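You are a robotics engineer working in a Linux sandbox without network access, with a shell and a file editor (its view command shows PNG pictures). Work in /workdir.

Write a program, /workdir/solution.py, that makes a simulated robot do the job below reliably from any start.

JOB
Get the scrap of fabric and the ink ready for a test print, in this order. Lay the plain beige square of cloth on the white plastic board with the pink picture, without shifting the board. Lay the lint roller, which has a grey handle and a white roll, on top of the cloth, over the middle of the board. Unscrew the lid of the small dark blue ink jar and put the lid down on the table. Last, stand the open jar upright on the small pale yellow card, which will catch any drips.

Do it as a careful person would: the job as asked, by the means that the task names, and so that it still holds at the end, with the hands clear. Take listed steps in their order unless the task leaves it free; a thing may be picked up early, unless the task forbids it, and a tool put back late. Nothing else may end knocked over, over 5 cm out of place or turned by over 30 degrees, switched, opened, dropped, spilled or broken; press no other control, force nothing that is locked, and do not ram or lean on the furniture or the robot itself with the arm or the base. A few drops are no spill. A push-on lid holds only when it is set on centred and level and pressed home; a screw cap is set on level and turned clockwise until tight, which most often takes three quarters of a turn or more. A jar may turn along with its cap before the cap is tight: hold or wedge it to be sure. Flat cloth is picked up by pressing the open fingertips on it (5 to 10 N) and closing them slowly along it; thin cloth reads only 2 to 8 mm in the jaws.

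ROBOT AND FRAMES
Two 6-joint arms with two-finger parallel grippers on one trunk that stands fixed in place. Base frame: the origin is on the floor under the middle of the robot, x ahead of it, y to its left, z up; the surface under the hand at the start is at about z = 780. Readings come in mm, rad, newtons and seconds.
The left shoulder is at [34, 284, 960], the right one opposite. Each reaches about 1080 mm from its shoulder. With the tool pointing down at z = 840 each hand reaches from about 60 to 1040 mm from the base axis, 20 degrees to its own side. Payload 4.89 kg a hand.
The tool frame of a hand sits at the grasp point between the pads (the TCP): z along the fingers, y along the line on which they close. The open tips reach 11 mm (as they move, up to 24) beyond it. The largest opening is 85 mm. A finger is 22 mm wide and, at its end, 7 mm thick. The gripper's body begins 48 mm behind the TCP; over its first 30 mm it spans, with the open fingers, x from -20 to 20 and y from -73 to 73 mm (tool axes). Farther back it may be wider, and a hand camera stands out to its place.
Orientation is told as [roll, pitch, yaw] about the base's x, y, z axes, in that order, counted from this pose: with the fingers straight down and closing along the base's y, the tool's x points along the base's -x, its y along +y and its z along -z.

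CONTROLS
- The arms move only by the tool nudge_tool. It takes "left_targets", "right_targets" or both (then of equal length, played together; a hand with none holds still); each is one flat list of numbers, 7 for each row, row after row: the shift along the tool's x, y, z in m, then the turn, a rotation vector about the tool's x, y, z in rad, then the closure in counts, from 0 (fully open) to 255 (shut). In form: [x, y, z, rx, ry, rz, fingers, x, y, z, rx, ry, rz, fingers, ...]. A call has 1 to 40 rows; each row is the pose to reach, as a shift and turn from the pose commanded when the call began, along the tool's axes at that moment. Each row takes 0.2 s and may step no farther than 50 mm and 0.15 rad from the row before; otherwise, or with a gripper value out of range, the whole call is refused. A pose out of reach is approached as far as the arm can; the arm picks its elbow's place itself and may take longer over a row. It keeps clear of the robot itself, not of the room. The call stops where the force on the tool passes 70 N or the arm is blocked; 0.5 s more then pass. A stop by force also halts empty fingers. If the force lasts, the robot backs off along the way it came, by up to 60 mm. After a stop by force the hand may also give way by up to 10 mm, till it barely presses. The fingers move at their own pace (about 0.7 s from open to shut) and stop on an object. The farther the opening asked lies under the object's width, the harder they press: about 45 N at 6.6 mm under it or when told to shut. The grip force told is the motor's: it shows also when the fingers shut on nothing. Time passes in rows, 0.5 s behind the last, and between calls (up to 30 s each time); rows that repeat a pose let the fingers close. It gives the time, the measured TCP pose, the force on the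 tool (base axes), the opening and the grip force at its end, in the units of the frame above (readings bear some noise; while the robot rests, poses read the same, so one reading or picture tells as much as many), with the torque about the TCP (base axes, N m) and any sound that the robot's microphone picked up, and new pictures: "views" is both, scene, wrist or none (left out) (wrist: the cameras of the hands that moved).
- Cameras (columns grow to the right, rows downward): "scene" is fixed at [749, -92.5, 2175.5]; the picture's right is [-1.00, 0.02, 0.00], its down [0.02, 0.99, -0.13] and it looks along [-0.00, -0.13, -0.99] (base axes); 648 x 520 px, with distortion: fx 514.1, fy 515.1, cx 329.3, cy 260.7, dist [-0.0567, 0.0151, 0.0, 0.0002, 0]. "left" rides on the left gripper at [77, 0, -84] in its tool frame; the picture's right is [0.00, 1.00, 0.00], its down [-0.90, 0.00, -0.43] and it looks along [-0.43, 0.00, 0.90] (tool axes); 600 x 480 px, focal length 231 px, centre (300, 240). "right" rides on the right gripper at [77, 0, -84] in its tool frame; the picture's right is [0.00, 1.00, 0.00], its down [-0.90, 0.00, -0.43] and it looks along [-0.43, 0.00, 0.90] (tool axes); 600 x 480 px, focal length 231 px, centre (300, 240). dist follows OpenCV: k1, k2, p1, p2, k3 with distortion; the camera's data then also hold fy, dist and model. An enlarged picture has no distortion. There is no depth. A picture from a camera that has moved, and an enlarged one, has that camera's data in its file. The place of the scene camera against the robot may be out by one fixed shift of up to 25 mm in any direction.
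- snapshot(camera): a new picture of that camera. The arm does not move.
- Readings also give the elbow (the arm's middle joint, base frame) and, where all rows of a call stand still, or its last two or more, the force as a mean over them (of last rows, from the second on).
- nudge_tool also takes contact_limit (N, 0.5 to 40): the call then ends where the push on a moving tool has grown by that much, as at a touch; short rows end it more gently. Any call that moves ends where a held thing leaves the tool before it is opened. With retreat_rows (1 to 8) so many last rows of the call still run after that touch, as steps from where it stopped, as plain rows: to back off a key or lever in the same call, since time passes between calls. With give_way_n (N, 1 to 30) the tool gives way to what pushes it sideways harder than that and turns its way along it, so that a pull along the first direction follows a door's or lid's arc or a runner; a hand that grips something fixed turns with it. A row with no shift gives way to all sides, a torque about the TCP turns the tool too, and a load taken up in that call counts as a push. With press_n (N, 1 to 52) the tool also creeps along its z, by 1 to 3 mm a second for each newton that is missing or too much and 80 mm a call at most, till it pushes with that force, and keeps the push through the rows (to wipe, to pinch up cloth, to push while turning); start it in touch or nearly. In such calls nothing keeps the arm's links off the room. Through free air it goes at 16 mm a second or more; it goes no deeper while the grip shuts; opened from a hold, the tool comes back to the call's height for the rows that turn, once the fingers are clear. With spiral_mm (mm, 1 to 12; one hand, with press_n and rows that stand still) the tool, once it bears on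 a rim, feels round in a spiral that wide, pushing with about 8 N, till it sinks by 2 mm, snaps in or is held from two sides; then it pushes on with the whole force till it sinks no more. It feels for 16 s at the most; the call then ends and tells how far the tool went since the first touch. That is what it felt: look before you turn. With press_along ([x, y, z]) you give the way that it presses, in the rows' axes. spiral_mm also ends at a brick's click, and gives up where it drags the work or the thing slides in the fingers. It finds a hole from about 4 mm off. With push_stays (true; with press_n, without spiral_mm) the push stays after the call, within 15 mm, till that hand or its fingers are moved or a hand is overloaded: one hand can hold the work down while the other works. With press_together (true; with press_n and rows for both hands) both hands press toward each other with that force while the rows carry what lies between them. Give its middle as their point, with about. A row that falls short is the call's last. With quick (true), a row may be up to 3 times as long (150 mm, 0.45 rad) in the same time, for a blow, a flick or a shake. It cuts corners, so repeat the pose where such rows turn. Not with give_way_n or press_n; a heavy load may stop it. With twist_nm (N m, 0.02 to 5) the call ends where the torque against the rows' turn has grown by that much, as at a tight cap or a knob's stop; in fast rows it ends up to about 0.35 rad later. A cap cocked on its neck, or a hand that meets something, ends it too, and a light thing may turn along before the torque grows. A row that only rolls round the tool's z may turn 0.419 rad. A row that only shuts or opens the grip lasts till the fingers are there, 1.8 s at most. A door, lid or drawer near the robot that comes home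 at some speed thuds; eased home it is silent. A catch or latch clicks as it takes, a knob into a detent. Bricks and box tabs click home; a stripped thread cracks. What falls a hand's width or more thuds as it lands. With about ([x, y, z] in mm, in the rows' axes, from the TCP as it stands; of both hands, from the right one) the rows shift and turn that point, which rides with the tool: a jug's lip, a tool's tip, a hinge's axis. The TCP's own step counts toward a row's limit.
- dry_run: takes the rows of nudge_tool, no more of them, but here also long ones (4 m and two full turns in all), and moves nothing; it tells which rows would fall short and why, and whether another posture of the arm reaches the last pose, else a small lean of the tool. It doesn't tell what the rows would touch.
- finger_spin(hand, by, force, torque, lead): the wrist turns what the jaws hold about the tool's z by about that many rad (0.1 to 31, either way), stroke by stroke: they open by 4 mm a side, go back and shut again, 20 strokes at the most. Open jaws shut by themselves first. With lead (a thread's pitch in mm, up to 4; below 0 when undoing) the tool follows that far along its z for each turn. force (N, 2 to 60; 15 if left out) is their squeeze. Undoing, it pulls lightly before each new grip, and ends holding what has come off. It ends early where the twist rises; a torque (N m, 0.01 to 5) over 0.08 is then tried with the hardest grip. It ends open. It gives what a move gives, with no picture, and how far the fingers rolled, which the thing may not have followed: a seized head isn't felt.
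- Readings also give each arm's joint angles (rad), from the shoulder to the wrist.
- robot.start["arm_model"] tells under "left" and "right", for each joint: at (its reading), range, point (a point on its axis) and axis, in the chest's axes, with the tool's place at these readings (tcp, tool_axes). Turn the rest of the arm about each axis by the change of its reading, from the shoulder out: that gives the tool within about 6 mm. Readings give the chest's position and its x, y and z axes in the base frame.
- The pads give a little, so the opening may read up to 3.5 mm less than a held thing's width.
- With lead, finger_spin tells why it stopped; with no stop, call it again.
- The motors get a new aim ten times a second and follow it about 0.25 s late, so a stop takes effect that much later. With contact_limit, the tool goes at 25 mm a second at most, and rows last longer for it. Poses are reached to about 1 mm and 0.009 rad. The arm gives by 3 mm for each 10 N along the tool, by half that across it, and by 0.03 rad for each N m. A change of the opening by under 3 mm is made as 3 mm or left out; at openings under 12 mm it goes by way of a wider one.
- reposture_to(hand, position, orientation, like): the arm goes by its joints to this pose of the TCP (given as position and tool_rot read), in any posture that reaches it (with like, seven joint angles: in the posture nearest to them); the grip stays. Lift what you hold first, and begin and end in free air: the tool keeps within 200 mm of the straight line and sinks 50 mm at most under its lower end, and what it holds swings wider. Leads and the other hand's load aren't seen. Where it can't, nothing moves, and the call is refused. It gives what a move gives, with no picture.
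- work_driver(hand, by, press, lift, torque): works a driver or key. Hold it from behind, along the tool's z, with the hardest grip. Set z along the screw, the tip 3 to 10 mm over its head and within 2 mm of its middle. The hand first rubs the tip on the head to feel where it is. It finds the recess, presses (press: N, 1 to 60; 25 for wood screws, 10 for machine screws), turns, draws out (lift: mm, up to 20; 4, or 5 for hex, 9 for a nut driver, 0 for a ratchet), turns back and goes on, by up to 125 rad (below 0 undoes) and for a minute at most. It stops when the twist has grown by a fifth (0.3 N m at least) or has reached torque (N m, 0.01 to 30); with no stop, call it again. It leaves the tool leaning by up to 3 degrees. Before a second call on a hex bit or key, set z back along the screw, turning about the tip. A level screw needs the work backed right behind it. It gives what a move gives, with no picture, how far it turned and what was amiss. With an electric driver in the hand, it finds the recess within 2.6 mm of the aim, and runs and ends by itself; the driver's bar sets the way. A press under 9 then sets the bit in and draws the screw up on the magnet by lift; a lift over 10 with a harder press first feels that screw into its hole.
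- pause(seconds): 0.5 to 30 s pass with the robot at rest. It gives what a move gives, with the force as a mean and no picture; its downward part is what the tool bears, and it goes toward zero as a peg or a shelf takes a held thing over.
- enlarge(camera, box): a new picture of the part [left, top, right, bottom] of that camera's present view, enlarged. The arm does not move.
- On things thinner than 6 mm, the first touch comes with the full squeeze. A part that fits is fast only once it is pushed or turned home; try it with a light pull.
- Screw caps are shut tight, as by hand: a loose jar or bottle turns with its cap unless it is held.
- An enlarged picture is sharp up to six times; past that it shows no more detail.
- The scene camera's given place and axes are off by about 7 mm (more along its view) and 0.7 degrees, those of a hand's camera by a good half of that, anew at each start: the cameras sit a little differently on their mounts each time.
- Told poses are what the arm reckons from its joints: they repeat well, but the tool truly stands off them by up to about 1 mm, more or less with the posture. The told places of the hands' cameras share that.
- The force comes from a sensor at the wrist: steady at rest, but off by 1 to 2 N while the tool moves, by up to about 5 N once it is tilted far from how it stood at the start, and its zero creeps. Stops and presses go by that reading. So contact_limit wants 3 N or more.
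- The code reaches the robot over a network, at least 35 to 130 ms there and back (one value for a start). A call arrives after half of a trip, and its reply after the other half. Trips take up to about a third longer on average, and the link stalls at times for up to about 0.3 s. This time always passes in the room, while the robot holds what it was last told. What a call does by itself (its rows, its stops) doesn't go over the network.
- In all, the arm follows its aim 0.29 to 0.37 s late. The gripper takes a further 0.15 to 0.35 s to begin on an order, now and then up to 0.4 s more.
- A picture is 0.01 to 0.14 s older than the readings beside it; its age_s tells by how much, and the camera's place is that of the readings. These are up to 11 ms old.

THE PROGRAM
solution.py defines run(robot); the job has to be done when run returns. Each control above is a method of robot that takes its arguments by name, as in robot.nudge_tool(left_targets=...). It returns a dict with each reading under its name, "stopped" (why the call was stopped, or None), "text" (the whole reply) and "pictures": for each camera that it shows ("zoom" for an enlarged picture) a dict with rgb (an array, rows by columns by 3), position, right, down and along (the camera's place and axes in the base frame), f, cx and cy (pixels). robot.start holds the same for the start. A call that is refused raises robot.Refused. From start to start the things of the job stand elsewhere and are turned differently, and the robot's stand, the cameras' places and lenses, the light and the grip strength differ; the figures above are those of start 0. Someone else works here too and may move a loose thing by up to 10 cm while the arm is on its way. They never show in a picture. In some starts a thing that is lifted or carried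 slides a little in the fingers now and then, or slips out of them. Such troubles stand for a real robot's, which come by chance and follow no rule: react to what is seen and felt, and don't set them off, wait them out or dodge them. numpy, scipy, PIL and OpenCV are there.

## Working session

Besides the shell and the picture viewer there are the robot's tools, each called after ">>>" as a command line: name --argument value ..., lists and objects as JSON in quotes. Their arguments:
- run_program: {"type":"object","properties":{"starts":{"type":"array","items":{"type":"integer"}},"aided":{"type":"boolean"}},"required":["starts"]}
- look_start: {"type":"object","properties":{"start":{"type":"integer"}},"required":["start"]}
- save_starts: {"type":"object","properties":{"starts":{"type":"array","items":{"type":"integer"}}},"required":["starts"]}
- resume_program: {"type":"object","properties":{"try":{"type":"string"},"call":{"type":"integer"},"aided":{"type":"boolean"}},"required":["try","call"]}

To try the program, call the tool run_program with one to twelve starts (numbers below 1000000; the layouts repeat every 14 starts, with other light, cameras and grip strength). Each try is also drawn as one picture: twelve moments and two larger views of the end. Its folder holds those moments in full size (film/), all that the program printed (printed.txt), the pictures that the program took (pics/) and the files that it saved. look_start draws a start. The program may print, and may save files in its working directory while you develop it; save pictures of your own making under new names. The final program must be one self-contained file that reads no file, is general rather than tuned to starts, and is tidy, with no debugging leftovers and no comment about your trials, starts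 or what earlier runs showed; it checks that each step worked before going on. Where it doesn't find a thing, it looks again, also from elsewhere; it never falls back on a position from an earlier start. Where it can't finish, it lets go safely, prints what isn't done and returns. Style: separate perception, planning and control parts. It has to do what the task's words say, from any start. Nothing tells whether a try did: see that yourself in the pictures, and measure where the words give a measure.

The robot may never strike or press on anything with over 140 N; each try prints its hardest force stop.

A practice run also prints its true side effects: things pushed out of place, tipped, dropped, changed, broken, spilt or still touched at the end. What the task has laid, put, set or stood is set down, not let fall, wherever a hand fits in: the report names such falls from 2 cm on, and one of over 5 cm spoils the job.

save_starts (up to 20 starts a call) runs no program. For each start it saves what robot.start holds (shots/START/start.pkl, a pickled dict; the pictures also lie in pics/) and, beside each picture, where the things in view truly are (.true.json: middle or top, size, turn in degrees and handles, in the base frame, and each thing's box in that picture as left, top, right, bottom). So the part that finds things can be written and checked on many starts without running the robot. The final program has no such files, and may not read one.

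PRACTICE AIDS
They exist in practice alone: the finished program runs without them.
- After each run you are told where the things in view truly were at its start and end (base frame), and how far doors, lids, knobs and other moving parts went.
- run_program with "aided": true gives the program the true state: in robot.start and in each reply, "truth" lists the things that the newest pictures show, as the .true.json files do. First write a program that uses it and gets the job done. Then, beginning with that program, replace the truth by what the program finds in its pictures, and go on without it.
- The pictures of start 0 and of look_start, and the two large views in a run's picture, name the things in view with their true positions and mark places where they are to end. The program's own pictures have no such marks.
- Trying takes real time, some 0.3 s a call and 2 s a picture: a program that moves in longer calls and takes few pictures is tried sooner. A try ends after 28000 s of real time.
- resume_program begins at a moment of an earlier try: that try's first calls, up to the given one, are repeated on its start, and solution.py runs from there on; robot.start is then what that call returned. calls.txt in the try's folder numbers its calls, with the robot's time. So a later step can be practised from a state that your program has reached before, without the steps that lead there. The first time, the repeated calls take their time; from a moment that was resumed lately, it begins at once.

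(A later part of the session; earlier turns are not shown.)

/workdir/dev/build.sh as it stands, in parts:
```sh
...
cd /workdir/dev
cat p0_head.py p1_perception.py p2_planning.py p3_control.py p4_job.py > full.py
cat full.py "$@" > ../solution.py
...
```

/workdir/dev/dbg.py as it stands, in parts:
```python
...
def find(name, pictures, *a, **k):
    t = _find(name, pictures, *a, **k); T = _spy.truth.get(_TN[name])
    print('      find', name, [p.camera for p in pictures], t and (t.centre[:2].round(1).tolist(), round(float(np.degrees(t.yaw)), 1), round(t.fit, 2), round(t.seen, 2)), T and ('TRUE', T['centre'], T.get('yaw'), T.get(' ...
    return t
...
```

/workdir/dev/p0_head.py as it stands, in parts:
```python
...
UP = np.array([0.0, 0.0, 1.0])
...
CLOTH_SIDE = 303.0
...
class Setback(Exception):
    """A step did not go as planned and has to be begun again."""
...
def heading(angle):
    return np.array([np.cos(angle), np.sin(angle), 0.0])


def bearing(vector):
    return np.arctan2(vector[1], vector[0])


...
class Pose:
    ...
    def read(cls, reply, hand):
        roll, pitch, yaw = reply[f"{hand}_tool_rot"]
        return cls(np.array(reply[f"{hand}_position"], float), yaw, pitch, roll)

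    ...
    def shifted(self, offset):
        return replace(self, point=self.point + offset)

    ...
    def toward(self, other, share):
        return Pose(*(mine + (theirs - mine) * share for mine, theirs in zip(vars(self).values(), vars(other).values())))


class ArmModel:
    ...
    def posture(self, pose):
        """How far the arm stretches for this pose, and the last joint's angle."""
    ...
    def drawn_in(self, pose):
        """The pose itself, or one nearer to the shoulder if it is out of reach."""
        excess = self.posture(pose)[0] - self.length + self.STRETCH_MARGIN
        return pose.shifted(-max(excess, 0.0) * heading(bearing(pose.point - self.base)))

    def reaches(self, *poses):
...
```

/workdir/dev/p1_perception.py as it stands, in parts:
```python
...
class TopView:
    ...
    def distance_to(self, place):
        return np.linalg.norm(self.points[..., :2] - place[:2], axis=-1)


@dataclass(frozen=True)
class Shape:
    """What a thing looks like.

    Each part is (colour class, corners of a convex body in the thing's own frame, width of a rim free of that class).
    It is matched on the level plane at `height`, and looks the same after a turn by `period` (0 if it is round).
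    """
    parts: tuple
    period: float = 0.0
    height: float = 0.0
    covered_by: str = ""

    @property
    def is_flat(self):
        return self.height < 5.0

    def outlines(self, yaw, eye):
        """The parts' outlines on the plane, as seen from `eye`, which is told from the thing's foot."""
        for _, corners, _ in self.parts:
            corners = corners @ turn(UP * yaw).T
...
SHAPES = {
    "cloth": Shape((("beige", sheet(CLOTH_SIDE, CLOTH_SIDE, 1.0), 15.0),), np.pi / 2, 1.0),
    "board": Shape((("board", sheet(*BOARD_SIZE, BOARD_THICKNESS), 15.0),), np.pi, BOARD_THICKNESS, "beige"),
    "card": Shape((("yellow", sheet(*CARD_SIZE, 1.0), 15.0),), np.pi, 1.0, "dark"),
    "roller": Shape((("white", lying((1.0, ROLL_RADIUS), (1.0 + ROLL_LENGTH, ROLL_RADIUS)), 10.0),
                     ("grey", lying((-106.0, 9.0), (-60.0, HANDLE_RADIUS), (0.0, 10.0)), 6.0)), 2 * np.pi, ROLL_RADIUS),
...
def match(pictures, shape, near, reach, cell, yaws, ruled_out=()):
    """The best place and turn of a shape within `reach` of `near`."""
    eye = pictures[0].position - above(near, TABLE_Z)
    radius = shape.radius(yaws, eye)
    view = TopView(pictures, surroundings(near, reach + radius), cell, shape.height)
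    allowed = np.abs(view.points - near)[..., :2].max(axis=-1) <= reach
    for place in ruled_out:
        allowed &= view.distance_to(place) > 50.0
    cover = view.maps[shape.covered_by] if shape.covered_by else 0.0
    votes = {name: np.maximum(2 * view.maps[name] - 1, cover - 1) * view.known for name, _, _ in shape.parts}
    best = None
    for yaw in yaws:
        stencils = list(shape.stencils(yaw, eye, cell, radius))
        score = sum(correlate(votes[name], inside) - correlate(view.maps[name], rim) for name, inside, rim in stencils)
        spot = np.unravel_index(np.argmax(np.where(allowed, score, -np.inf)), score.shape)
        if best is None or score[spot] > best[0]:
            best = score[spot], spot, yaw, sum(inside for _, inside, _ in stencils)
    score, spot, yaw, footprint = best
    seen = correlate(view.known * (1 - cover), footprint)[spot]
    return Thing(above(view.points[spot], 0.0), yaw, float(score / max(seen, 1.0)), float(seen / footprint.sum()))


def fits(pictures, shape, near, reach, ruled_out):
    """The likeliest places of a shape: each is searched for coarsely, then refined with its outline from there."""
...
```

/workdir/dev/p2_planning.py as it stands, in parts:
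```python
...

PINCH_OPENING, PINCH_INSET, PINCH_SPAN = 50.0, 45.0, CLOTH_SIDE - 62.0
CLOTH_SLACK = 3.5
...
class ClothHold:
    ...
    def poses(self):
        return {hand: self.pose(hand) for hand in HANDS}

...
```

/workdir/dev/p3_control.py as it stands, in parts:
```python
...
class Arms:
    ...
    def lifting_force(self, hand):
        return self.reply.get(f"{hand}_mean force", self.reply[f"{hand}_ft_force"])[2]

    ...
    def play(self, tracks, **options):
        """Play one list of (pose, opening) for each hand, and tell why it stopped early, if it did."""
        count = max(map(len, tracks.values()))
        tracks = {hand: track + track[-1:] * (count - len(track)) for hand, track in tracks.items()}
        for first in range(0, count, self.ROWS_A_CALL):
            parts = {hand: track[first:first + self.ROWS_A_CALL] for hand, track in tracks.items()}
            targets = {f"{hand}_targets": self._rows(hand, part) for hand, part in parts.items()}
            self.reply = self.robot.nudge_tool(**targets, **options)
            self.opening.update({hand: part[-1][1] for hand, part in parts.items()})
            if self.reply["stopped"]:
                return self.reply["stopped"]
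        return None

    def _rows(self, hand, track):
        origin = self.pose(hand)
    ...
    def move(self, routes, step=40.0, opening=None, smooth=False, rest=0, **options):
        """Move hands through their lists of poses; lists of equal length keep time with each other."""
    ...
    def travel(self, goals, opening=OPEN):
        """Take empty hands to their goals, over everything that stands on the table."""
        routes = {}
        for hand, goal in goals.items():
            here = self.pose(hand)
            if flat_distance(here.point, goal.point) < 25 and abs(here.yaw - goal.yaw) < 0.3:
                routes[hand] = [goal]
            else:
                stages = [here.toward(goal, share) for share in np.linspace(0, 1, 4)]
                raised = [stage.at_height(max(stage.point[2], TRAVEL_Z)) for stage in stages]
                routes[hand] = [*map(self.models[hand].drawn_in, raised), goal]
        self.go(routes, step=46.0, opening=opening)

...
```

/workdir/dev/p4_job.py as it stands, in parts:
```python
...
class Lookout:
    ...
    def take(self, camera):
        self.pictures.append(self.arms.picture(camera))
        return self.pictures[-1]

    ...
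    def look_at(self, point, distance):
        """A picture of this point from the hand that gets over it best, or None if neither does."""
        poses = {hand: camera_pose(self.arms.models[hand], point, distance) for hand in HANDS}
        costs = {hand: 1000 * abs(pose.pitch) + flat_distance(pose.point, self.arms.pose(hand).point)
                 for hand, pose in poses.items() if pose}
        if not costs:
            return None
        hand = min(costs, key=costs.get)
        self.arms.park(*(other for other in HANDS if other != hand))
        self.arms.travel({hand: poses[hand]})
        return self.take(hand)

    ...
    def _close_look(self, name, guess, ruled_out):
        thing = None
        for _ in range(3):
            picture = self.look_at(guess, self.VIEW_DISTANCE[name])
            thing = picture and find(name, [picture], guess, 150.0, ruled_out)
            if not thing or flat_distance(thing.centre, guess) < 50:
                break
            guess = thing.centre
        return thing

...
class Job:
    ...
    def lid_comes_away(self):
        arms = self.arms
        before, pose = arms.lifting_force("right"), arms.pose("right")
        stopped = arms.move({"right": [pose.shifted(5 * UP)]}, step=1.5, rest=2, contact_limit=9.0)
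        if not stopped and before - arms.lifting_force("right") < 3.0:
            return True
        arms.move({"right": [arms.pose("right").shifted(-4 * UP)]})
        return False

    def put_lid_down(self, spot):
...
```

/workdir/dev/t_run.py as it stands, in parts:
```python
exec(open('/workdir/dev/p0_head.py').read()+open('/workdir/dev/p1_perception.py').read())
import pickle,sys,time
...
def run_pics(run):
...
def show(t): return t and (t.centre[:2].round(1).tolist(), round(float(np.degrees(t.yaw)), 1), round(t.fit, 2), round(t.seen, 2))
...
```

>>> run_program --starts '[3,17,31,45,59,73,87,101,115,129,143,157]' --aided true

```text
start 3: the program ran to its end; ended at 34 s after 17 calls; force stops 0; side effects: none; picture: runs/012_start3/film.png
truly, at the start (base frame, mm): calico square middle [551.0, 259.0, 781.0], its own corners [[396.0, 418.0, 781.0], [394.0, 115.0, 781.0], [697.0, 106.0, 781.0], [699.0, 409.0, 781.0]], 100% lying open; plastic board middle [560.0, -162.0, 781.0], turned -91.0 degrees; lint roller middle [1072.0, -136.0, 806.0], turned 153.0 degrees; ink jar middle [760.0, 69.0, 819.0], turned -90.0 degrees; side table top [854.0, -111.0, 780.0], turned -90.0 degrees; swatch card middle [823.0, 220.0, 781.0], turned -119.0 degrees; ink jar lid middle [760.0, 69.0, 854.0], turned -90.0 degrees; stained rag middle [686.0, -597.0, 788.0], its own corners [[508.0, -538.0, 781.0], [603.0, -758.0, 781.0], [863.0, -640.0, 781.0], [757.0, -429.0, 782.0]], 71% lying open; mixing cup middle [916.0, 380.0, 828.0], turned -90.0 degrees
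truly, at the end (base frame, mm): calico square middle [574.0, -162.0, 783.0], its own corners [[423.0, -3.0, 782.0], [420.0, -305.0, 782.0], [719.0, -312.0, 782.0], [719.0, -16.0, 782.0]], 100% lying open; plastic board middle [560.0, -162.0, 781.0], turned -91.0 degrees; lint roller middle [1072.0, -136.0, 806.0], turned 153.0 degrees; ink jar middle [760.0, 69.0, 819.0], turned -90.0 degrees; side table top [854.0, -111.0, 780.0], turned -90.0 degrees; swatch card middle [823.0, 220.0, 781.0], turned -119.0 degrees; ink jar lid middle [760.0, 69.0, 854.0], turned -90.0 degrees; rubber stamp middle [966.0, 20.0, 816.0], turned -90.0 degrees; stained rag middle [686.0, -597.0, 788.0], its own corners [[508.0, -538.0, 781.0], [603.0, -758.0, 781.0], [863.0, -640.0, 781.0], [757.0, -429.0, 782.0]], 71% lying open; ink pad middle [1000.0, 180.0, 786.0], turned -90.0 degrees; paper sheet middle [1072.0, -431.0, 780.0], its own corners [[904.0, -359.0, 780.0], [948.0, -564.0, 780.0], [1239.0, -502.0, 780.0], [1195.0, -297.0, 780.0]], 100% lying open
/workdir/runs/012_start3
pinch 30 50 [[421, 417, 781], [420, 114, 781], [684, 110, 781], [686, 408, 781]] 800.0 0.92 [(2.3, 53.9, 805.8, 7.4), (2.3, 52.9, 805.7, 7.6)] 12.6
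hang 30 50 [[546, 417, 806], [542, 115, 809], [556, 110, 1042], [554, 406, 1037]] 1074.0 0.1 [(2.3, 52.9, 1077.8, -0.3), (2.3, 52.4, 1079.0, -0.6)] 17.5
ahead 30 50 [[424, -4, 782], [421, -306, 782], [674, -315, 799], [675, -17, 794]] 830.0 0.87 [(2.3, 52.8, 835.4, 1.1), (2.3, 52.8, 835.5, 0.3)] 27.7
down 30 50 [[423, -3, 782], [421, -306, 782], [674, -312, 783], [680, -17, 782]] 808.0 0.88 [(2.3, 52.7, 807.4, 2.9), (2.3, 52.7, 807.3, 2.6)] 30.3
free 30 50 [[423, -3, 782], [420, -305, 782], [719, -312, 782], [719, -16, 782]] 791.0 1.0 [(49.7, 0.0, 854.4, 0.5), (50.4, 0.0, 854.5, -0.3)] 34.3

start 17: the program ran to its end; ended at 44 s after 17 calls; force stops 0; side effects: none; picture: runs/012_start17/film.png
truly, at the start (base frame, mm): calico square middle [551.0, 259.0, 781.0], its own corners [[396.0, 418.0, 781.0], [394.0, 115.0, 781.0], [697.0, 106.0, 781.0], [699.0, 409.0, 781.0]], 100% lying open; plastic board middle [560.0, -162.0, 781.0], turned -91.0 degrees; lint roller middle [1072.0, -136.0, 806.0], turned 153.0 degrees; ink jar middle [760.0, 69.0, 819.0], turned -90.0 degrees; side table top [854.0, -111.0, 780.0], turned -90.0 degrees; swatch card middle [823.0, 220.0, 781.0], turned -119.0 degrees; ink jar lid middle [760.0, 69.0, 854.0], turned -90.0 degrees; mixing cup middle [916.0, 380.0, 828.0], turned -90.0 degrees
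truly, at the end (base frame, mm): calico square middle [567.0, -162.0, 783.0], its own corners [[416.0, -2.0, 782.0], [412.0, -304.0, 782.0], [710.0, -313.0, 782.0], [709.0, -16.0, 782.0]], 100% lying open; plastic board middle [560.0, -162.0, 781.0], turned -91.0 degrees; lint roller middle [1072.0, -136.0, 806.0], turned 153.0 degrees; ink jar middle [760.0, 69.0, 819.0], turned -90.0 degrees; side table top [854.0, -111.0, 780.0], turned -90.0 degrees; swatch card middle [823.0, 220.0, 781.0], turned -119.0 degrees; ink jar lid middle [760.0, 69.0, 854.0], turned -90.0 degrees; rubber stamp middle [966.0, 20.0, 816.0], turned -90.0 degrees; stained rag middle [686.0, -597.0, 788.0], its own corners [[508.0, -538.0, 781.0], [603.0, -758.0, 781.0], [863.0, -640.0, 781.0], [757.0, -429.0, 782.0]], 71% lying open; ink pad middle [1000.0, 180.0, 786.0], turned -90.0 degrees; paper sheet middle [1072.0, -431.0, 780.0], its own corners [[904.0, -359.0, 780.0], [948.0, -564.0, 780.0], [1239.0, -502.0, 780.0], [1195.0, -297.0, 780.0]], 100% lying open
/workdir/runs/012_start17
pinch 36 50 [[418, 417, 781], [418, 115, 781], [679, 109, 781], [681, 408, 781]] 799.0 0.91 [(2.9, 10.9, 805.3, 6.8), (2.4, 47.8, 806.1, 5.8)] 22.7
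hang 36 50 [[527, 417, 801], [538, 116, 801], [546, 110, 1028], [551, 408, 1032]] 1066.0 0.09 [(2.9, 10.4, 1072.5, -0.5), (2.4, 47.7, 1071.8, -0.6)] 27.5
ahead 36 50 [[417, -2, 782], [413, -305, 782], [659, -313, 791], [669, -15, 793]] 828.0 0.86 [(2.9, 10.8, 834.5, 0.1), (2.4, 47.8, 834.9, -0.1)] 37.3
down 36 50 [[417, -2, 782], [413, -305, 782], [669, -311, 783], [673, -16, 782]] 811.0 0.88 [(2.9, 10.7, 807.3, 0.8), (2.4, 47.3, 807.6, 3.4)] 39.6
free 36 50 [[416, -2, 782], [412, -304, 782], [710, -313, 782], [709, -16, 782]] 792.0 1.0 [(49.9, 0.2, 854.7, -0.2), (49.7, 0.0, 853.4, -0.1)] 43.4

start 31: the program ran to its end; ended at 36 s after 17 calls; force stops 0; side effects: none; picture: runs/012_start31/film.png
truly, at the start (base frame, mm): calico square middle [551.0, 259.0, 781.0], its own corners [[396.0, 418.0, 781.0], [394.0, 115.0, 781.0], [697.0, 106.0, 781.0], [699.0, 409.0, 781.0]], 100% lying open; plastic board middle [560.0, -162.0, 781.0], turned -91.0 degrees; lint roller middle [1072.0, -136.0, 806.0], turned 153.0 degrees; ink jar middle [760.0, 69.0, 819.0], turned -90.0 degrees; side table top [854.0, -111.0, 780.0], turned -90.0 degrees; swatch card middle [823.0, 220.0, 781.0], turned -119.0 degrees; ink jar lid middle [760.0, 69.0, 854.0], turned -90.0 degrees; stained rag middle [686.0, -597.0, 788.0], its own corners [[508.0, -538.0, 781.0], [603.0, -758.0, 781.0], [863.0, -640.0, 781.0], [757.0, -429.0, 782.0]], 71% lying open
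truly, at the end (base frame, mm): calico square middle [562.0, -162.0, 782.0], its own corners [[410.0, -2.0, 782.0], [405.0, -305.0, 782.0], [708.0, -312.0, 782.0], [707.0, -15.0, 782.0]], 100% lying open; plastic board middle [560.0, -162.0, 781.0], turned -91.0 degrees; lint roller middle [1072.0, -136.0, 806.0], turned 153.0 degrees; ink jar middle [760.0, 69.0, 819.0], turned -90.0 degrees; side table top [854.0, -111.0, 780.0], turned -90.0 degrees; swatch card middle [823.0, 220.0, 781.0], turned -119.0 degrees; ink jar lid middle [760.0, 69.0, 854.0], turned -90.0 degrees; rubber stamp middle [966.0, 20.0, 816.0], turned -90.0 degrees; stained rag middle [686.0, -597.0, 788.0], its own corners [[508.0, -538.0, 781.0], [603.0, -758.0, 781.0], [863.0, -640.0, 781.0], [757.0, -429.0, 782.0]], 71% lying open; ink pad middle [1000.0, 180.0, 786.0], turned -90.0 degrees; paper sheet middle [1072.0, -431.0, 780.0], its own corners [[904.0, -359.0, 780.0], [948.0, -564.0, 780.0], [1239.0, -502.0, 780.0], [1195.0, -297.0, 780.0]], 100% lying open
/workdir/runs/012_start31
pinch 42 50 [[416, 417, 781], [417, 114, 781], [677, 110, 781], [677, 409, 781]] 799.0 0.89 [(2.4, 41.8, 805.7, 8.1), (2.4, 42.1, 805.5, 8.2)] 14.7
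hang 42 50 [[519, 417, 794], [539, 117, 795], [545, 110, 1023], [548, 408, 1024]] 1060.0 0.1 [(2.4, 41.7, 1066.0, -0.8), (2.4, 41.4, 1066.1, -0.6)] 19.5
ahead 42 50 [[412, -2, 782], [410, -305, 782], [657, -313, 793], [663, -14, 795]] 830.0 0.86 [(2.4, 41.7, 836.1, -0.1), (2.4, 41.7, 836.0, -0.4)] 29.6
down 42 50 [[412, -2, 782], [409, -304, 782], [662, -311, 783], [667, -15, 783]] 810.0 0.87 [(2.4, 41.5, 807.9, 3.5), (2.4, 42.1, 807.7, 1.2)] 32.2
free 42 50 [[410, -2, 782], [405, -305, 782], [708, -312, 782], [707, -15, 782]] 791.0 1.0 [(50.0, 0.1, 853.2, -0.7), (50.4, 0.0, 854.4, -1.2)] 36.0

start 45: the program ran to its end; ended at 45 s after 17 calls; force stops 0; side effects: none; picture: runs/012_start45/film.png
truly, at the start (base frame, mm): calico square middle [551.0, 259.0, 781.0], its own corners [[395.0, 418.0, 781.0], [394.0, 115.0, 781.0], [697.0, 107.0, 781.0], [699.0, 409.0, 781.0]], 100% lying open; plastic board middle [560.0, -162.0, 781.0], turned -91.0 degrees; lint roller middle [1072.0, -136.0, 806.0], turned 153.0 degrees; ink jar middle [760.0, 69.0, 819.0], turned -90.0 degrees; side table top [854.0, -111.0, 780.0], turned -90.0 degrees; swatch card middle [823.0, 220.0, 781.0], turned -119.0 degrees; mixing cup middle [916.0, 380.0, 828.0], turned -90.0 degrees; ink jar lid middle [760.0, 69.0, 854.0], turned -90.0 degrees
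truly, at the end (base frame, mm): calico square middle [581.0, -166.0, 786.0], its own corners [[431.0, -9.0, 782.0], [482.0, -300.0, 782.0], [704.0, -312.0, 796.0], [690.0, -25.0, 782.0]], 87% lying open; plastic board middle [560.0, -162.0, 781.0], turned -91.0 degrees; lint roller middle [1072.0, -136.0, 806.0], turned 153.0 degrees; ink jar middle [760.0, 69.0, 819.0], turned -90.0 degrees; side table top [854.0, -111.0, 780.0], turned -90.0 degrees; swatch card middle [823.0, 220.0, 781.0], turned -119.0 degrees; ink jar lid middle [760.0, 69.0, 854.0], turned -90.0 degrees; rubber stamp middle [966.0, 20.0, 816.0], turned -90.0 degrees; stained rag middle [686.0, -597.0, 788.0], its own corners [[509.0, -538.0, 781.0], [604.0, -758.0, 781.0], [863.0, -640.0, 781.0], [757.0, -429.0, 782.0]], 71% lying open; ink pad middle [1000.0, 180.0, 786.0], turned -90.0 degrees; paper sheet middle [1072.0, -430.0, 780.0], its own corners [[905.0, -359.0, 780.0], [948.0, -564.0, 780.0], [1239.0, -502.0, 780.0], [1195.0, -297.0, 780.0]], 100% lying open
/workdir/runs/012_start45
pinch 48 50 [[422, 418, 781], [422, 116, 781], [685, 110, 788], [684, 407, 782]] 798.0 0.91 [(2.3, 17.1, 805.7, 6.7), (2.0, 55.7, 806.1, 6.8)] 23.2
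hang 48 50 [[552, 410, 808], [564, 109, 821], [570, 122, 1042], [546, 403, 1000]] 1051.0 0.15 [(2.3, 17.1, 1060.3, -0.8), (2.0, 56.0, 1059.8, -0.6)] 28.0
ahead 48 50 [[430, -7, 782], [477, -300, 782], [680, -303, 817], [648, -19, 782]] 828.0 0.77 [(2.3, 16.9, 835.1, 0.2), (2.0, 55.8, 836.4, 0.1)] 37.7
down 48 50 [[429, -8, 782], [478, -301, 782], [671, -313, 792], [641, -20, 782]] 805.0 0.77 [(2.3, 16.9, 808.7, 2.4), (2.0, 55.1, 808.0, 2.6)] 40.4
free 48 50 [[431, -9, 782], [482, -300, 782], [704, -312, 796], [690, -25, 782]] 801.0 0.87 [(49.9, 0.1, 853.0, -0.9), (50.3, 0.0, 853.4, -0.5)] 44.4

start 59: the program ran to its end; ended at 40 s after 17 calls; force stops 0; side effects: none; picture: runs/012_start59/film.png
truly, at the start (base frame, mm): calico square middle [551.0, 259.0, 781.0], its own corners [[396.0, 418.0, 781.0], [394.0, 115.0, 781.0], [697.0, 106.0, 781.0], [699.0, 409.0, 781.0]], 100% lying open; plastic board middle [560.0, -162.0, 781.0], turned -91.0 degrees; lint roller middle [1072.0, -136.0, 806.0], turned 153.0 degrees; ink jar middle [760.0, 69.0, 819.0], turned -90.0 degrees; side table top [854.0, -111.0, 780.0], turned -90.0 degrees; swatch card middle [823.0, 220.0, 781.0], turned -119.0 degrees; ink jar lid middle [760.0, 69.0, 854.0], turned -90.0 degrees
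truly, at the end (base frame, mm): calico square middle [570.0, -162.0, 784.0], its own corners [[421.0, -2.0, 782.0], [416.0, -304.0, 782.0], [678.0, -313.0, 782.0], [712.0, -45.0, 800.0]], 94% lying open; plastic board middle [560.0, -162.0, 781.0], turned -91.0 degrees; lint roller middle [1072.0, -136.0, 806.0], turned 153.0 degrees; ink jar middle [760.0, 69.0, 819.0], turned -90.0 degrees; side table top [854.0, -111.0, 780.0], turned -90.0 degrees; swatch card middle [823.0, 220.0, 781.0], turned -119.0 degrees; ink jar lid middle [760.0, 69.0, 854.0], turned -90.0 degrees; rubber stamp middle [966.0, 20.0, 816.0], turned -90.0 degrees; stained rag middle [686.0, -597.0, 788.0], its own corners [[508.0, -538.0, 781.0], [603.0, -758.0, 781.0], [863.0, -640.0, 781.0], [757.0, -429.0, 782.0]], 71% lying open; ink pad middle [1000.0, 180.0, 786.0], turned -90.0 degrees; paper sheet middle [1072.0, -431.0, 780.0], its own corners [[904.0, -359.0, 780.0], [948.0, -564.0, 780.0], [1239.0, -502.0, 780.0], [1195.0, -297.0, 780.0]], 100% lying open
/workdir/runs/012_start59
pinch 54 50 [[420, 418, 781], [419, 115, 781], [678, 109, 781], [680, 408, 781]] 799.0 0.9 [(2.9, 6.5, 805.7, 6.1), (2.4, 42.7, 805.2, 7.5)] 18.6
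hang 54 50 [[531, 418, 801], [540, 116, 803], [539, 111, 992], [540, 408, 993]] 1048.0 0.1 [(2.9, 6.1, 1053.8, 0.1), (2.4, 43.0, 1053.8, -0.8)] 23.5
ahead 54 50 [[419, -2, 782], [415, -304, 782], [631, -312, 782], [631, -17, 782]] 829.0 0.8 [(2.9, 6.1, 835.5, 0.6), (1.9, 42.8, 835.5, -0.1)] 33.3
down 54 50 [[419, -2, 782], [415, -304, 782], [631, -312, 782], [662, -45, 798]] 808.0 0.79 [(2.9, 6.1, 807.9, 2.5), (1.9, 42.8, 807.9, 4.9)] 36.0
free 54 50 [[421, -2, 782], [416, -304, 782], [678, -313, 782], [712, -45, 800]] 802.0 0.94 [(49.9, 0.1, 853.7, -0.4), (49.9, 0.0, 853.4, -0.6)] 40.1

start 73: the program ran to its end; ended at 52 s after 17 calls; force stops 0; side effects: none; picture: runs/012_start73/film.png
truly, at the start (base frame, mm): calico square middle [551.0, 259.0, 781.0], its own corners [[396.0, 418.0, 781.0], [394.0, 115.0, 781.0], [697.0, 106.0, 781.0], [699.0, 409.0, 781.0]], 100% lying open; plastic board middle [560.0, -162.0, 781.0], turned -91.0 degrees; lint roller middle [1072.0, -136.0, 806.0], turned 153.0 degrees; ink jar middle [760.0, 69.0, 819.0], turned -90.0 degrees; side table top [854.0, -111.0, 780.0], turned -90.0 degrees; swatch card middle [823.0, 220.0, 781.0], turned -119.0 degrees; ink jar lid middle [760.0, 69.0, 854.0], turned -90.0 degrees; mixing cup middle [916.0, 380.0, 828.0], turned -90.0 degrees
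truly, at the end (base frame, mm): calico square middle [565.0, -162.0, 784.0], its own corners [[416.0, -2.0, 782.0], [412.0, -305.0, 782.0], [674.0, -312.0, 782.0], [707.0, -45.0, 782.0]], 95% lying open; plastic board middle [560.0, -162.0, 781.0], turned -91.0 degrees; lint roller middle [1072.0, -136.0, 806.0], turned 153.0 degrees; ink jar middle [760.0, 69.0, 819.0], turned -90.0 degrees; side table top [854.0, -111.0, 780.0], turned -90.0 degrees; swatch card middle [823.0, 220.0, 781.0], turned -119.0 degrees; ink jar lid middle [760.0, 69.0, 854.0], turned -90.0 degrees; rubber stamp middle [966.0, 20.0, 816.0], turned -90.0 degrees; stained rag middle [686.0, -597.0, 788.0], its own corners [[508.0, -538.0, 781.0], [603.0, -758.0, 781.0], [863.0, -640.0, 781.0], [757.0, -429.0, 782.0]], 71% lying open; ink pad middle [1000.0, 180.0, 786.0], turned -90.0 degrees
/workdir/runs/012_start73
pinch 60 50 [[417, 417, 781], [417, 115, 781], [675, 109, 781], [677, 409, 781]] 799.0 0.89 [(2.4, 12.2, 805.9, 6.9), (2.8, 7.3, 805.7, 6.9)] 31.8
hang 60 50 [[525, 416, 795], [525, 114, 798], [542, 111, 987], [535, 407, 987]] 1043.0 0.11 [(2.4, 12.7, 1048.5, 0.4), (2.8, 6.3, 1049.3, 0.2)] 36.2
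ahead 60 50 [[414, -2, 782], [411, -305, 782], [629, -310, 786], [623, -17, 783]] 829.0 0.81 [(2.4, 12.8, 835.3, 0.6), (2.8, 7.2, 835.7, 0.1)] 45.6
down 60 50 [[414, -2, 782], [412, -304, 782], [626, -312, 782], [659, -49, 782]] 810.0 0.79 [(2.4, 12.6, 808.5, 4.2), (2.8, 7.0, 808.3, 4.1)] 48.1
free 60 50 [[416, -2, 782], [412, -305, 782], [674, -312, 782], [707, -45, 782]] 801.0 0.95 [(50.0, 0.1, 853.8, 0.4), (50.0, 0.1, 853.4, -0.2)] 51.9

start 87: the program ran to its end; ended at 43 s after 17 calls; force stops 0; side effects: none; picture: runs/012_start87/film.png
truly, at the start (base frame, mm): calico square middle [551.0, 259.0, 781.0], its own corners [[396.0, 418.0, 781.0], [394.0, 115.0, 781.0], [697.0, 106.0, 781.0], [699.0, 409.0, 781.0]], 100% lying open; plastic board middle [560.0, -162.0, 781.0], turned -91.0 degrees; lint roller middle [1072.0, -136.0, 806.0], turned 153.0 degrees; ink jar middle [760.0, 69.0, 819.0], turned -90.0 degrees; side table top [854.0, -111.0, 780.0], turned -90.0 degrees; swatch card middle [823.0, 220.0, 781.0], turned -119.0 degrees; mixing cup middle [916.0, 380.0, 828.0], turned -90.0 degrees; ink jar lid middle [760.0, 69.0, 854.0], turned -90.0 degrees
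truly, at the end (base frame, mm): calico square middle [586.0, -147.0, 783.0], its own corners [[466.0, 32.0, 781.0], [418.0, -266.0, 782.0], [708.0, -311.0, 782.0], [717.0, -18.0, 784.0]], 95% lying open; plastic board middle [560.0, -162.0, 781.0], turned -91.0 degrees; lint roller middle [1072.0, -136.0, 806.0], turned 153.0 degrees; ink jar middle [760.0, 69.0, 819.0], turned -90.0 degrees; side table top [854.0, -111.0, 780.0], turned -90.0 degrees; swatch card middle [823.0, 220.0, 781.0], turned -119.0 degrees; ink jar lid middle [760.0, 69.0, 854.0], turned -90.0 degrees; rubber stamp middle [966.0, 20.0, 816.0], turned -90.0 degrees; stained rag middle [686.0, -597.0, 788.0], its own corners [[508.0, -538.0, 781.0], [603.0, -758.0, 781.0], [863.0, -640.0, 781.0], [757.0, -429.0, 782.0]], 71% lying open; ink pad middle [1000.0, 180.0, 786.0], turned -90.0 degrees; paper sheet middle [1072.0, -431.0, 780.0], its own corners [[904.0, -359.0, 780.0], [948.0, -564.0, 780.0], [1239.0, -502.0, 780.0], [1195.0, -297.0, 780.0]], 100% lying open; test print middle [1120.0, -348.0, 781.0], its own corners [[968.0, -249.0, 780.0], [975.0, -458.0, 781.0], [1272.0, -448.0, 780.0], [1264.0, -238.0, 780.0]], 100% lying open
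/workdir/runs/012_start87
pinch 15 50 [[427, 423, 781], [418, 121, 781], [684, 109, 781], [690, 401, 781]] 799.0 0.93 [(4.0, 5.2, 805.2, 6.8), (2.4, 51.1, 805.4, 7.5)] 20.0
hang 15 50 [[548, 449, 842], [564, 151, 803], [552, 113, 1068], [563, 390, 1058]] 1085.0 0.15 [(2.4, 50.8, 1092.7, -0.4), (2.4, 51.0, 1092.3, -0.5)] 25.7
ahead 15 50 [[465, 32, 781], [418, -266, 782], [680, -311, 812], [692, -32, 800]] 830.0 0.87 [(2.4, 50.3, 835.9, 0.9), (2.4, 50.8, 836.6, 0.4)] 36.1
down 15 50 [[466, 32, 781], [418, -266, 782], [672, -311, 783], [688, -28, 782]] 801.0 0.85 [(2.4, 50.9, 807.6, 3.4), (2.4, 50.4, 807.7, 1.2)] 38.7
free 15 50 [[466, 32, 781], [418, -266, 782], [708, -311, 782], [717, -18, 784]] 801.0 0.95 [(50.4, 0.1, 853.8, -0.3), (50.4, 0.0, 854.1, 0.1)] 42.6

start 101: the program crashed; ended at 14 s after 7 calls; force stops 0; side effects: none; picture: runs/012_start101/film.png
truly, at the start (base frame, mm): calico square middle [551.0, 259.0, 781.0], its own corners [[396.0, 418.0, 781.0], [394.0, 115.0, 781.0], [697.0, 106.0, 781.0], [699.0, 409.0, 781.0]], 100% lying open; plastic board middle [560.0, -162.0, 781.0], turned -91.0 degrees; lint roller middle [1072.0, -136.0, 806.0], turned 153.0 degrees; ink jar middle [760.0, 69.0, 819.0], turned -90.0 degrees; side table top [854.0, -111.0, 780.0], turned -90.0 degrees; swatch card middle [823.0, 220.0, 781.0], turned -119.0 degrees; ink jar lid middle [760.0, 69.0, 854.0], turned -90.0 degrees; mixing cup middle [916.0, 380.0, 828.0], turned -90.0 degrees; stained rag middle [686.0, -597.0, 788.0], its own corners [[508.0, -538.0, 781.0], [603.0, -758.0, 781.0], [863.0, -640.0, 781.0], [757.0, -429.0, 782.0]], 71% lying open
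truly, at the end (base frame, mm): calico square middle [559.0, 260.0, 781.0], its own corners [[406.0, 419.0, 781.0], [403.0, 117.0, 781.0], [704.0, 110.0, 781.0], [709.0, 406.0, 781.0]], 100% lying open; plastic board middle [560.0, -162.0, 781.0], turned -91.0 degrees; lint roller middle [1072.0, -136.0, 806.0], turned 153.0 degrees; ink jar middle [760.0, 69.0, 819.0], turned -90.0 degrees; side table top [854.0, -111.0, 780.0], turned -90.0 degrees; swatch card middle [823.0, 220.0, 781.0], turned -119.0 degrees; ink jar lid middle [760.0, 69.0, 854.0], turned -90.0 degrees; mixing cup middle [916.0, 380.0, 828.0], turned -90.0 degrees; rubber stamp middle [966.0, 20.0, 816.0], turned -90.0 degrees; ink pad middle [1000.0, 180.0, 786.0], turned -90.0 degrees
/workdir/runs/012_start101
pinch 20 30 [[406, 419, 781], [403, 117, 781], [698, 109, 781], [700, 407, 781]] 791.0 1.0 [(0.0, 37.0, 804.7, 7.3), (0.0, 37.3, 805.6, 6.4)] 12.9
Traceback (most recent call last):
  File "solution.py", line 1162, in run
    job.carry_cloth([hold.moved(-5, TABLE_Z + 30)], 10.0, smooth=False)
    ~~~~~~~~~~~~~~~^^^^^^^^^^^^^^^^^^^^^^^^^^^^^^^^^^^^^^^^^^^^^^^^^^^^
  File "solution.py", line 988, in carry_cloth
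    self.arms.go({hand: [hold.pose(hand) for hold in holds] for hand in HANDS}, step=step, smooth=smooth)
    ~~~~~~~~~~~~^^^^^^^^^^^^^^^^^^^^^^^^^^^^^^^^^^^^^^^^^^^^^^^^^^^^^^^^^^^^^^^^^^^^^^^^^^^^^^^^^^^^^^^^^
  File "solution.py", line 745, in go
    raise Setback(stopped)
<run_path>.Setback: stopped in row 3 (left hand): the held thing left the tool; the commanded pose is now the measured one

start 115: the program ran to its end; ended at 36 s after 17 calls; force stops 0; side effects: none; picture: runs/012_start115/film.png
truly, at the start (base frame, mm): calico square middle [551.0, 259.0, 781.0], its own corners [[396.0, 418.0, 781.0], [394.0, 115.0, 781.0], [697.0, 106.0, 781.0], [699.0, 409.0, 781.0]], 100% lying open; plastic board middle [560.0, -162.0, 781.0], turned -91.0 degrees; lint roller middle [1072.0, -136.0, 806.0], turned 153.0 degrees; ink jar middle [760.0, 69.0, 819.0], turned -90.0 degrees; side table top [854.0, -111.0, 780.0], turned -90.0 degrees; swatch card middle [823.0, 220.0, 781.0], turned -119.0 degrees; ink jar lid middle [760.0, 69.0, 854.0], turned -90.0 degrees
truly, at the end (base frame, mm): calico square middle [555.0, 259.0, 781.0], its own corners [[402.0, 418.0, 781.0], [400.0, 115.0, 781.0], [702.0, 111.0, 781.0], [704.0, 404.0, 781.0]], 100% lying open; plastic board middle [569.0, -161.0, 781.0], turned -92.0 degrees; lint roller middle [1072.0, -136.0, 806.0], turned 153.0 degrees; ink jar middle [760.0, 69.0, 819.0], turned -90.0 degrees; side table top [854.0, -111.0, 780.0], turned -90.0 degrees; swatch card middle [823.0, 220.0, 781.0], turned -119.0 degrees; ink jar lid middle [760.0, 69.0, 854.0], turned -90.0 degrees; rubber stamp middle [966.0, 20.0, 816.0], turned -90.0 degrees; stained rag middle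 [686.0, -597.0, 788.0], its own corners [[508.0, -538.0, 781.0], [603.0, -758.0, 781.0], [863.0, -640.0, 781.0], [757.0, -429.0, 782.0]], 71% lying open; ink pad middle [1000.0, 180.0, 786.0], turned -90.0 degrees; paper sheet middle [1072.0, -431.0, 780.0], its own corners [[904.0, -359.0, 780.0], [948.0, -564.0, 780.0], [1239.0, -502.0, 780.0], [1195.0, -297.0, 780.0]], 100% lying open
/workdir/runs/012_start115
pinch 30 30 [[402, 418, 781], [400, 115, 781], [697, 111, 781], [701, 400, 781]] 793.0 1.0 [(0.0, 36.8, 805.9, 6.6), (0.0, 37.2, 805.3, 6.2)] 12.8
hang 30 30 [[402, 418, 781], [400, 115, 781], [702, 111, 781], [704, 404, 781]] 786.0 1.0 [(0.0, 36.6, 1088.2, -0.1), (0.0, 37.6, 1088.2, -0.2)] 18.1
ahead 30 30 [[402, 418, 781], [400, 115, 781], [702, 111, 781], [704, 404, 781]] 786.0 1.0 [(0.0, 36.9, 835.6, 0.2), (0.0, 37.0, 835.1, 0.3)] 28.6
down 30 30 [[402, 418, 781], [400, 115, 781], [702, 111, 781], [704, 404, 781]] 786.0 1.0 [(0.0, 36.6, 807.4, 0.6), (0.0, 37.0, 807.0, -0.2)] 31.3
free 30 30 [[402, 418, 781], [400, 115, 781], [702, 111, 781], [704, 404, 781]] 786.0 1.0 [(30.0, 0.0, 854.8, -0.3), (30.4, 0.0, 854.8, 0.1)] 35.4

start 129: the program crashed; ended at 15 s after 7 calls; force stops 0; side effects: calico square is still touched; picture: runs/012_start129/film.png
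truly, at the start (base frame, mm): calico square middle [551.0, 259.0, 781.0], its own corners [[396.0, 418.0, 781.0], [394.0, 115.0, 781.0], [697.0, 106.0, 781.0], [699.0, 409.0, 781.0]], 100% lying open; plastic board middle [560.0, -162.0, 781.0], turned -91.0 degrees; lint roller middle [1072.0, -136.0, 806.0], turned 153.0 degrees; ink jar middle [760.0, 69.0, 819.0], turned -90.0 degrees; side table top [854.0, -111.0, 780.0], turned -90.0 degrees; swatch card middle [823.0, 220.0, 781.0], turned -119.0 degrees; ink jar lid middle [760.0, 69.0, 854.0], turned -90.0 degrees; mixing cup middle [916.0, 380.0, 828.0], turned -90.0 degrees
truly, at the end (base frame, mm): calico square middle [563.0, 253.0, 782.0], its own corners [[412.0, 412.0, 781.0], [410.0, 110.0, 781.0], [667.0, 114.0, 807.0], [715.0, 395.0, 781.0]], 99% lying open; plastic board middle [560.0, -162.0, 781.0], turned -91.0 degrees; lint roller middle [1072.0, -136.0, 806.0], turned 153.0 degrees; ink jar middle [760.0, 69.0, 819.0], turned -90.0 degrees; side table top [854.0, -111.0, 780.0], turned -90.0 degrees; swatch card middle [823.0, 220.0, 781.0], turned -119.0 degrees; ink jar lid middle [760.0, 69.0, 854.0], turned -90.0 degrees; mixing cup middle [916.0, 380.0, 828.0], turned -90.0 degrees; rubber stamp middle [966.0, 20.0, 816.0], turned -90.0 degrees; ink pad middle [1000.0, 180.0, 786.0], turned -90.0 degrees
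/workdir/runs/012_start129
pinch 25 40 [[409, 412, 781], [412, 110, 781], [674, 114, 785], [704, 402, 781]] 794.0 0.97 [(0.0, 45.4, 805.9, 6.9), (2.0, 56.7, 805.3, 8.0)] 14.2
Traceback (most recent call last):
  File "solution.py", line 1162, in run
    job.carry_cloth([hold.moved(-5, TABLE_Z + 30)], 10.0, smooth=False)
    ~~~~~~~~~~~~~~~^^^^^^^^^^^^^^^^^^^^^^^^^^^^^^^^^^^^^^^^^^^^^^^^^^^^
  File "solution.py", line 988, in carry_cloth
    self.arms.go({hand: [hold.pose(hand) for hold in holds] for hand in HANDS}, step=step, smooth=smooth)
    ~~~~~~~~~~~~^^^^^^^^^^^^^^^^^^^^^^^^^^^^^^^^^^^^^^^^^^^^^^^^^^^^^^^^^^^^^^^^^^^^^^^^^^^^^^^^^^^^^^^^^
  File "solution.py", line 745, in go
    raise Setback(stopped)
<run_path>.Setback: stopped in row 3 (left hand): the held thing left the tool; the commanded pose is now the measured one

start 143: the program ran to its end; ended at 36 s after 17 calls; force stops 0; side effects: none; picture: runs/012_start143/film.png
truly, at the start (base frame, mm): calico square middle [551.0, 259.0, 781.0], its own corners [[396.0, 418.0, 781.0], [394.0, 115.0, 781.0], [697.0, 106.0, 781.0], [699.0, 409.0, 781.0]], 100% lying open; plastic board middle [560.0, -162.0, 781.0], turned -91.0 degrees; lint roller middle [1072.0, -136.0, 806.0], turned 153.0 degrees; ink jar middle [760.0, 69.0, 819.0], turned -90.0 degrees; side table top [854.0, -111.0, 780.0], turned -90.0 degrees; swatch card middle [823.0, 220.0, 781.0], turned -119.0 degrees; ink jar lid middle [760.0, 69.0, 854.0], turned -90.0 degrees; mixing cup middle [916.0, 380.0, 828.0], turned -90.0 degrees
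truly, at the end (base frame, mm): calico square middle [563.0, -151.0, 783.0], its own corners [[428.0, 21.0, 781.0], [398.0, -280.0, 782.0], [677.0, -313.0, 782.0], [719.0, -17.0, 782.0]], 99% lying open; plastic board middle [560.0, -162.0, 781.0], turned -91.0 degrees; lint roller middle [1072.0, -136.0, 806.0], turned 153.0 degrees; ink jar middle [760.0, 69.0, 819.0], turned -90.0 degrees; side table top [854.0, -111.0, 780.0], turned -90.0 degrees; swatch card middle [823.0, 220.0, 781.0], turned -119.0 degrees; ink jar lid middle [760.0, 69.0, 854.0], turned -90.0 degrees; rubber stamp middle [966.0, 20.0, 816.0], turned -90.0 degrees; stained rag middle [686.0, -597.0, 788.0], its own corners [[508.0, -538.0, 781.0], [603.0, -758.0, 781.0], [863.0, -640.0, 781.0], [757.0, -429.0, 782.0]], 71% lying open; ink pad middle [1000.0, 180.0, 786.0], turned -90.0 degrees; paper sheet middle [1072.0, -431.0, 780.0], its own corners [[904.0, -359.0, 780.0], [948.0, -564.0, 780.0], [1239.0, -502.0, 780.0], [1195.0, -297.0, 780.0]], 100% lying open
/workdir/runs/012_start143
pinch 35 40 [[417, 419, 781], [412, 117, 781], [671, 113, 791], [682, 408, 781]] 799.0 0.93 [(2.4, 43.3, 805.6, 6.9), (1.9, 42.3, 806.1, 7.5)] 13.2
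hang 35 40 [[539, 438, 808], [539, 139, 789], [547, 112, 1058], [549, 408, 1036]] 1071.0 0.13 [(2.4, 42.4, 1077.6, -0.2), (1.9, 42.9, 1078.2, -0.8)] 18.5
ahead 35 40 [[428, 21, 781], [399, -281, 782], [670, -309, 820], [675, -16, 794]] 829.0 0.9 [(2.4, 42.7, 836.0, 0.4), (1.9, 42.7, 835.4, 0.8)] 28.9
down 35 40 [[428, 21, 781], [397, -280, 782], [665, -309, 795], [679, -16, 783]] 801.0 0.91 [(2.4, 42.7, 807.1, 2.1), (1.9, 43.2, 808.1, 5.2)] 31.6
free 35 40 [[428, 21, 781], [398, -280, 782], [677, -313, 782], [719, -17, 782]] 794.0 0.99 [(40.5, 0.0, 854.1, 0.0), (40.5, 0.0, 853.6, -0.3)] 35.9

start 157: the program crashed; ended at 19 s after 7 calls; force stops 0; side effects: none; picture: runs/012_start157/film.png
truly, at the start (base frame, mm): calico square middle [551.0, 259.0, 781.0], its own corners [[396.0, 418.0, 781.0], [394.0, 115.0, 781.0], [697.0, 106.0, 781.0], [699.0, 409.0, 781.0]], 100% lying open; plastic board middle [560.0, -162.0, 781.0], turned -91.0 degrees; lint roller middle [1072.0, -136.0, 806.0], turned 153.0 degrees; ink jar middle [760.0, 69.0, 819.0], turned -90.0 degrees; side table top [854.0, -111.0, 780.0], turned -90.0 degrees; swatch card middle [823.0, 220.0, 781.0], turned -119.0 degrees; ink jar lid middle [760.0, 69.0, 854.0], turned -90.0 degrees
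truly, at the end (base frame, mm): calico square middle [561.0, 261.0, 781.0], its own corners [[410.0, 422.0, 781.0], [402.0, 120.0, 781.0], [705.0, 110.0, 781.0], [709.0, 406.0, 786.0]], 100% lying open; plastic board middle [560.0, -162.0, 781.0], turned -91.0 degrees; lint roller middle [1072.0, -136.0, 806.0], turned 153.0 degrees; ink jar middle [760.0, 69.0, 819.0], turned -90.0 degrees; side table top [854.0, -111.0, 780.0], turned -90.0 degrees; swatch card middle [823.0, 220.0, 781.0], turned -119.0 degrees; ink jar lid middle [760.0, 69.0, 854.0], turned -90.0 degrees; mixing cup middle [916.0, 380.0, 828.0], turned -90.0 degrees; rubber stamp middle [966.0, 20.0, 816.0], turned -90.0 degrees; ink pad middle [1000.0, 180.0, 786.0], turned -90.0 degrees
/workdir/runs/012_start157
pinch 45 30 [[410, 422, 781], [403, 120, 781], [703, 110, 781], [704, 405, 789]] 791.0 1.0 [(0.8, 0.8, 805.7, 7.1), (0.0, 44.9, 806.4, 6.7)] 18.2
Traceback (most recent call last):
  File "solution.py", line 1162, in run
    job.carry_cloth([hold.moved(-5, TABLE_Z + 30)], 10.0, smooth=False)
    ~~~~~~~~~~~~~~~^^^^^^^^^^^^^^^^^^^^^^^^^^^^^^^^^^^^^^^^^^^^^^^^^^^^
  File "solution.py", line 988, in carry_cloth
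    self.arms.go({hand: [hold.pose(hand) for hold in holds] for hand in HANDS}, step=step, smooth=smooth)
    ~~~~~~~~~~~~^^^^^^^^^^^^^^^^^^^^^^^^^^^^^^^^^^^^^^^^^^^^^^^^^^^^^^^^^^^^^^^^^^^^^^^^^^^^^^^^^^^^^^^^^
  File "solution.py", line 745, in go
    raise Setback(stopped)
<run_path>.Setback: stopped in row 3 (left hand): the held thing left the tool; the commanded pose is now the measured one
```

```bash
cd /workdir/dev && python3 - <<'EOF'
s=open('p2_planning.py').read()
s=s.replace("50.0, 45.0, CLOTH_SIDE - 62.0","50.0, 35.0, CLOTH_SIDE - 62.0")
open('p2_planning.py','w').write(s)

s=open('p0_head.py').read()
s=s.replace('''        excess = self.posture(pose)[0] - self.length + self.STRETCH_MARGIN
        return pose.shifted(-max(excess, 0.0) * heading(bearing(pose.point - self.base)))
''','''        for _ in range(3):
            excess = self.posture(pose)[0] - self.length + self.STRETCH_MARGIN
            pose = pose.shifted(-max(excess, 0.0) * heading(bearing(pose.point - self.base)))
        return pose
''')
open('p0_head.py','w').write(s)

s=open('p3_control.py').read()
s=s.replace('''                return self.reply["stopped"]
''','''                return self.reply["stopped"]
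            if "out of reach" in self.reply["text"]:
                raise Setback("a pose was out of reach")
''')
s=s.replace('''                stages = [here.toward(goal, share) for share in np.linspace(0, 1, 4)]
''','''                stages = [here.toward(goal, share) for share in np.linspace(0, 1, 7)]
''')
open('p3_control.py','w').write(s)

s=open('p1_perception.py').read()
s=s.replace('''    It is matched on the level plane at `height`, and looks the same after a turn by `period` (0 if it is round).
''','''    It is matched on the level plane at `height`, and looks the same after a turn by `period` (0 if it is round).
    What may lie on it is told as (colour class, width of the shadow round that).
''')
s=s.replace('''    covered_by: str = ""
''','''    covered_by: tuple = ()
''')
s=s.replace('BOARD_THICKNESS, "beige")','BOARD_THICKNESS, ("beige", 2.0))').replace('1.0, "dark")','1.0, ("dark", 20.0))')
s=s.replace('''    cover = view.maps[shape.covered_by] if shape.covered_by else 0.0
''','''    cover = view.blots(*shape.covered_by) if shape.covered_by else 0.0
''')
s=s.replace('''        return np.linalg.norm(self.points[..., :2] - place[:2], axis=-1)
''','''        return np.linalg.norm(self.points[..., :2] - place[:2], axis=-1)

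    def blots(self, name, margin):
        """The broad areas of a colour class, with their gaps closed and a margin round them."""
        area = (self.maps[name] > 0.5).astype(np.uint8)
        for growth in (-6.0, 6.0 + 45.0, margin - 45.0):
            source = 1 - area if growth > 0 else area
            distance = self.cell * cv2.distanceTransform(source, cv2.DIST_L2, 5)
            area = (distance <= growth if growth > 0 else distance > -growth).astype(np.uint8)
        return area.astype(np.float32)
''')
open('p1_perception.py','w').write(s)

s=open('p4_job.py').read()
s=s.replace('''        if not stopped and before - arms.lifting_force("right") < 3.0:
            return True
        arms.move({"right": [arms.pose("right").shifted(-4 * UP)]})
        return False
''','''        return not stopped and before - arms.lifting_force("right") < 3.0
''')
s=s.replace('''        self.arms.travel({hand: poses[hand]})
        return self.take(hand)''','''        if np.linalg.norm(poses[hand].point - self.arms.pose(hand).point) > 25:
            self.arms.travel({hand: poses[hand]})
        return self.take(hand)''')
open('p4_job.py','w').write(s)
EOF
cat > /tmp/a.py <<'EOF'
exec(open('/workdir/dev/t_run.py').read())
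P=run_pics('011_start0'); Q=run_pics('011_start3')
C=np.array([835,167,0.])
for n in (105,119,121):
    print([show(t) for t in fits([P[n]],SHAPES['card'],C,130.,[])])
print(show(find('card',[P[121]])))
B=np.array([565,-284,0.])
for n in (4,26,44,121): print(show(find('board',[P[n]],B,150.)), show(find('cloth',[P[n]],B,150.)))
print(show(find('board',[P[18],P[19]],B,150.)),show(find('board',[Q[18],Q[19]],B,150.)), show(find('board',[P[121]])))
EOF
python3 /tmp/a.py; ./build.sh dbg.py
```

```text
[([833.7, 168.8], -32.4, 0.85, 1.0)]
[([835.8, 168.8], -30.8, 0.7, 0.44)]
[([832.7, 174.9], -31.6, 0.92, 0.49)]
([832.9, 174.9], -31.8, 0.92, 0.49)
([560.2, -282.8], 13.4, 0.92, 1.0) None
([560.2, -282.8], 13.4, 0.95, 0.29) ([550.5, -284.5], 11.6, 0.83, 1.0)
([560.2, -282.8], 13.4, 1.09, 0.3) ([550.5, -284.5], 11.6, 0.53, 1.0)
([556.2, -282.8], 13.4, 1.12, 0.29) ([548.5, -284.5], 11.6, 0.62, 1.0)
([566.2, -280.8], 13.4, 0.78, 0.85) ([556.2, -158.8], -0.8, 0.67, 0.91) ([557.2, -282.8], 13.4, 1.12, 0.29)
1189 ../solution.py<string>:298: RuntimeWarning: overflow encountered in multiply
```

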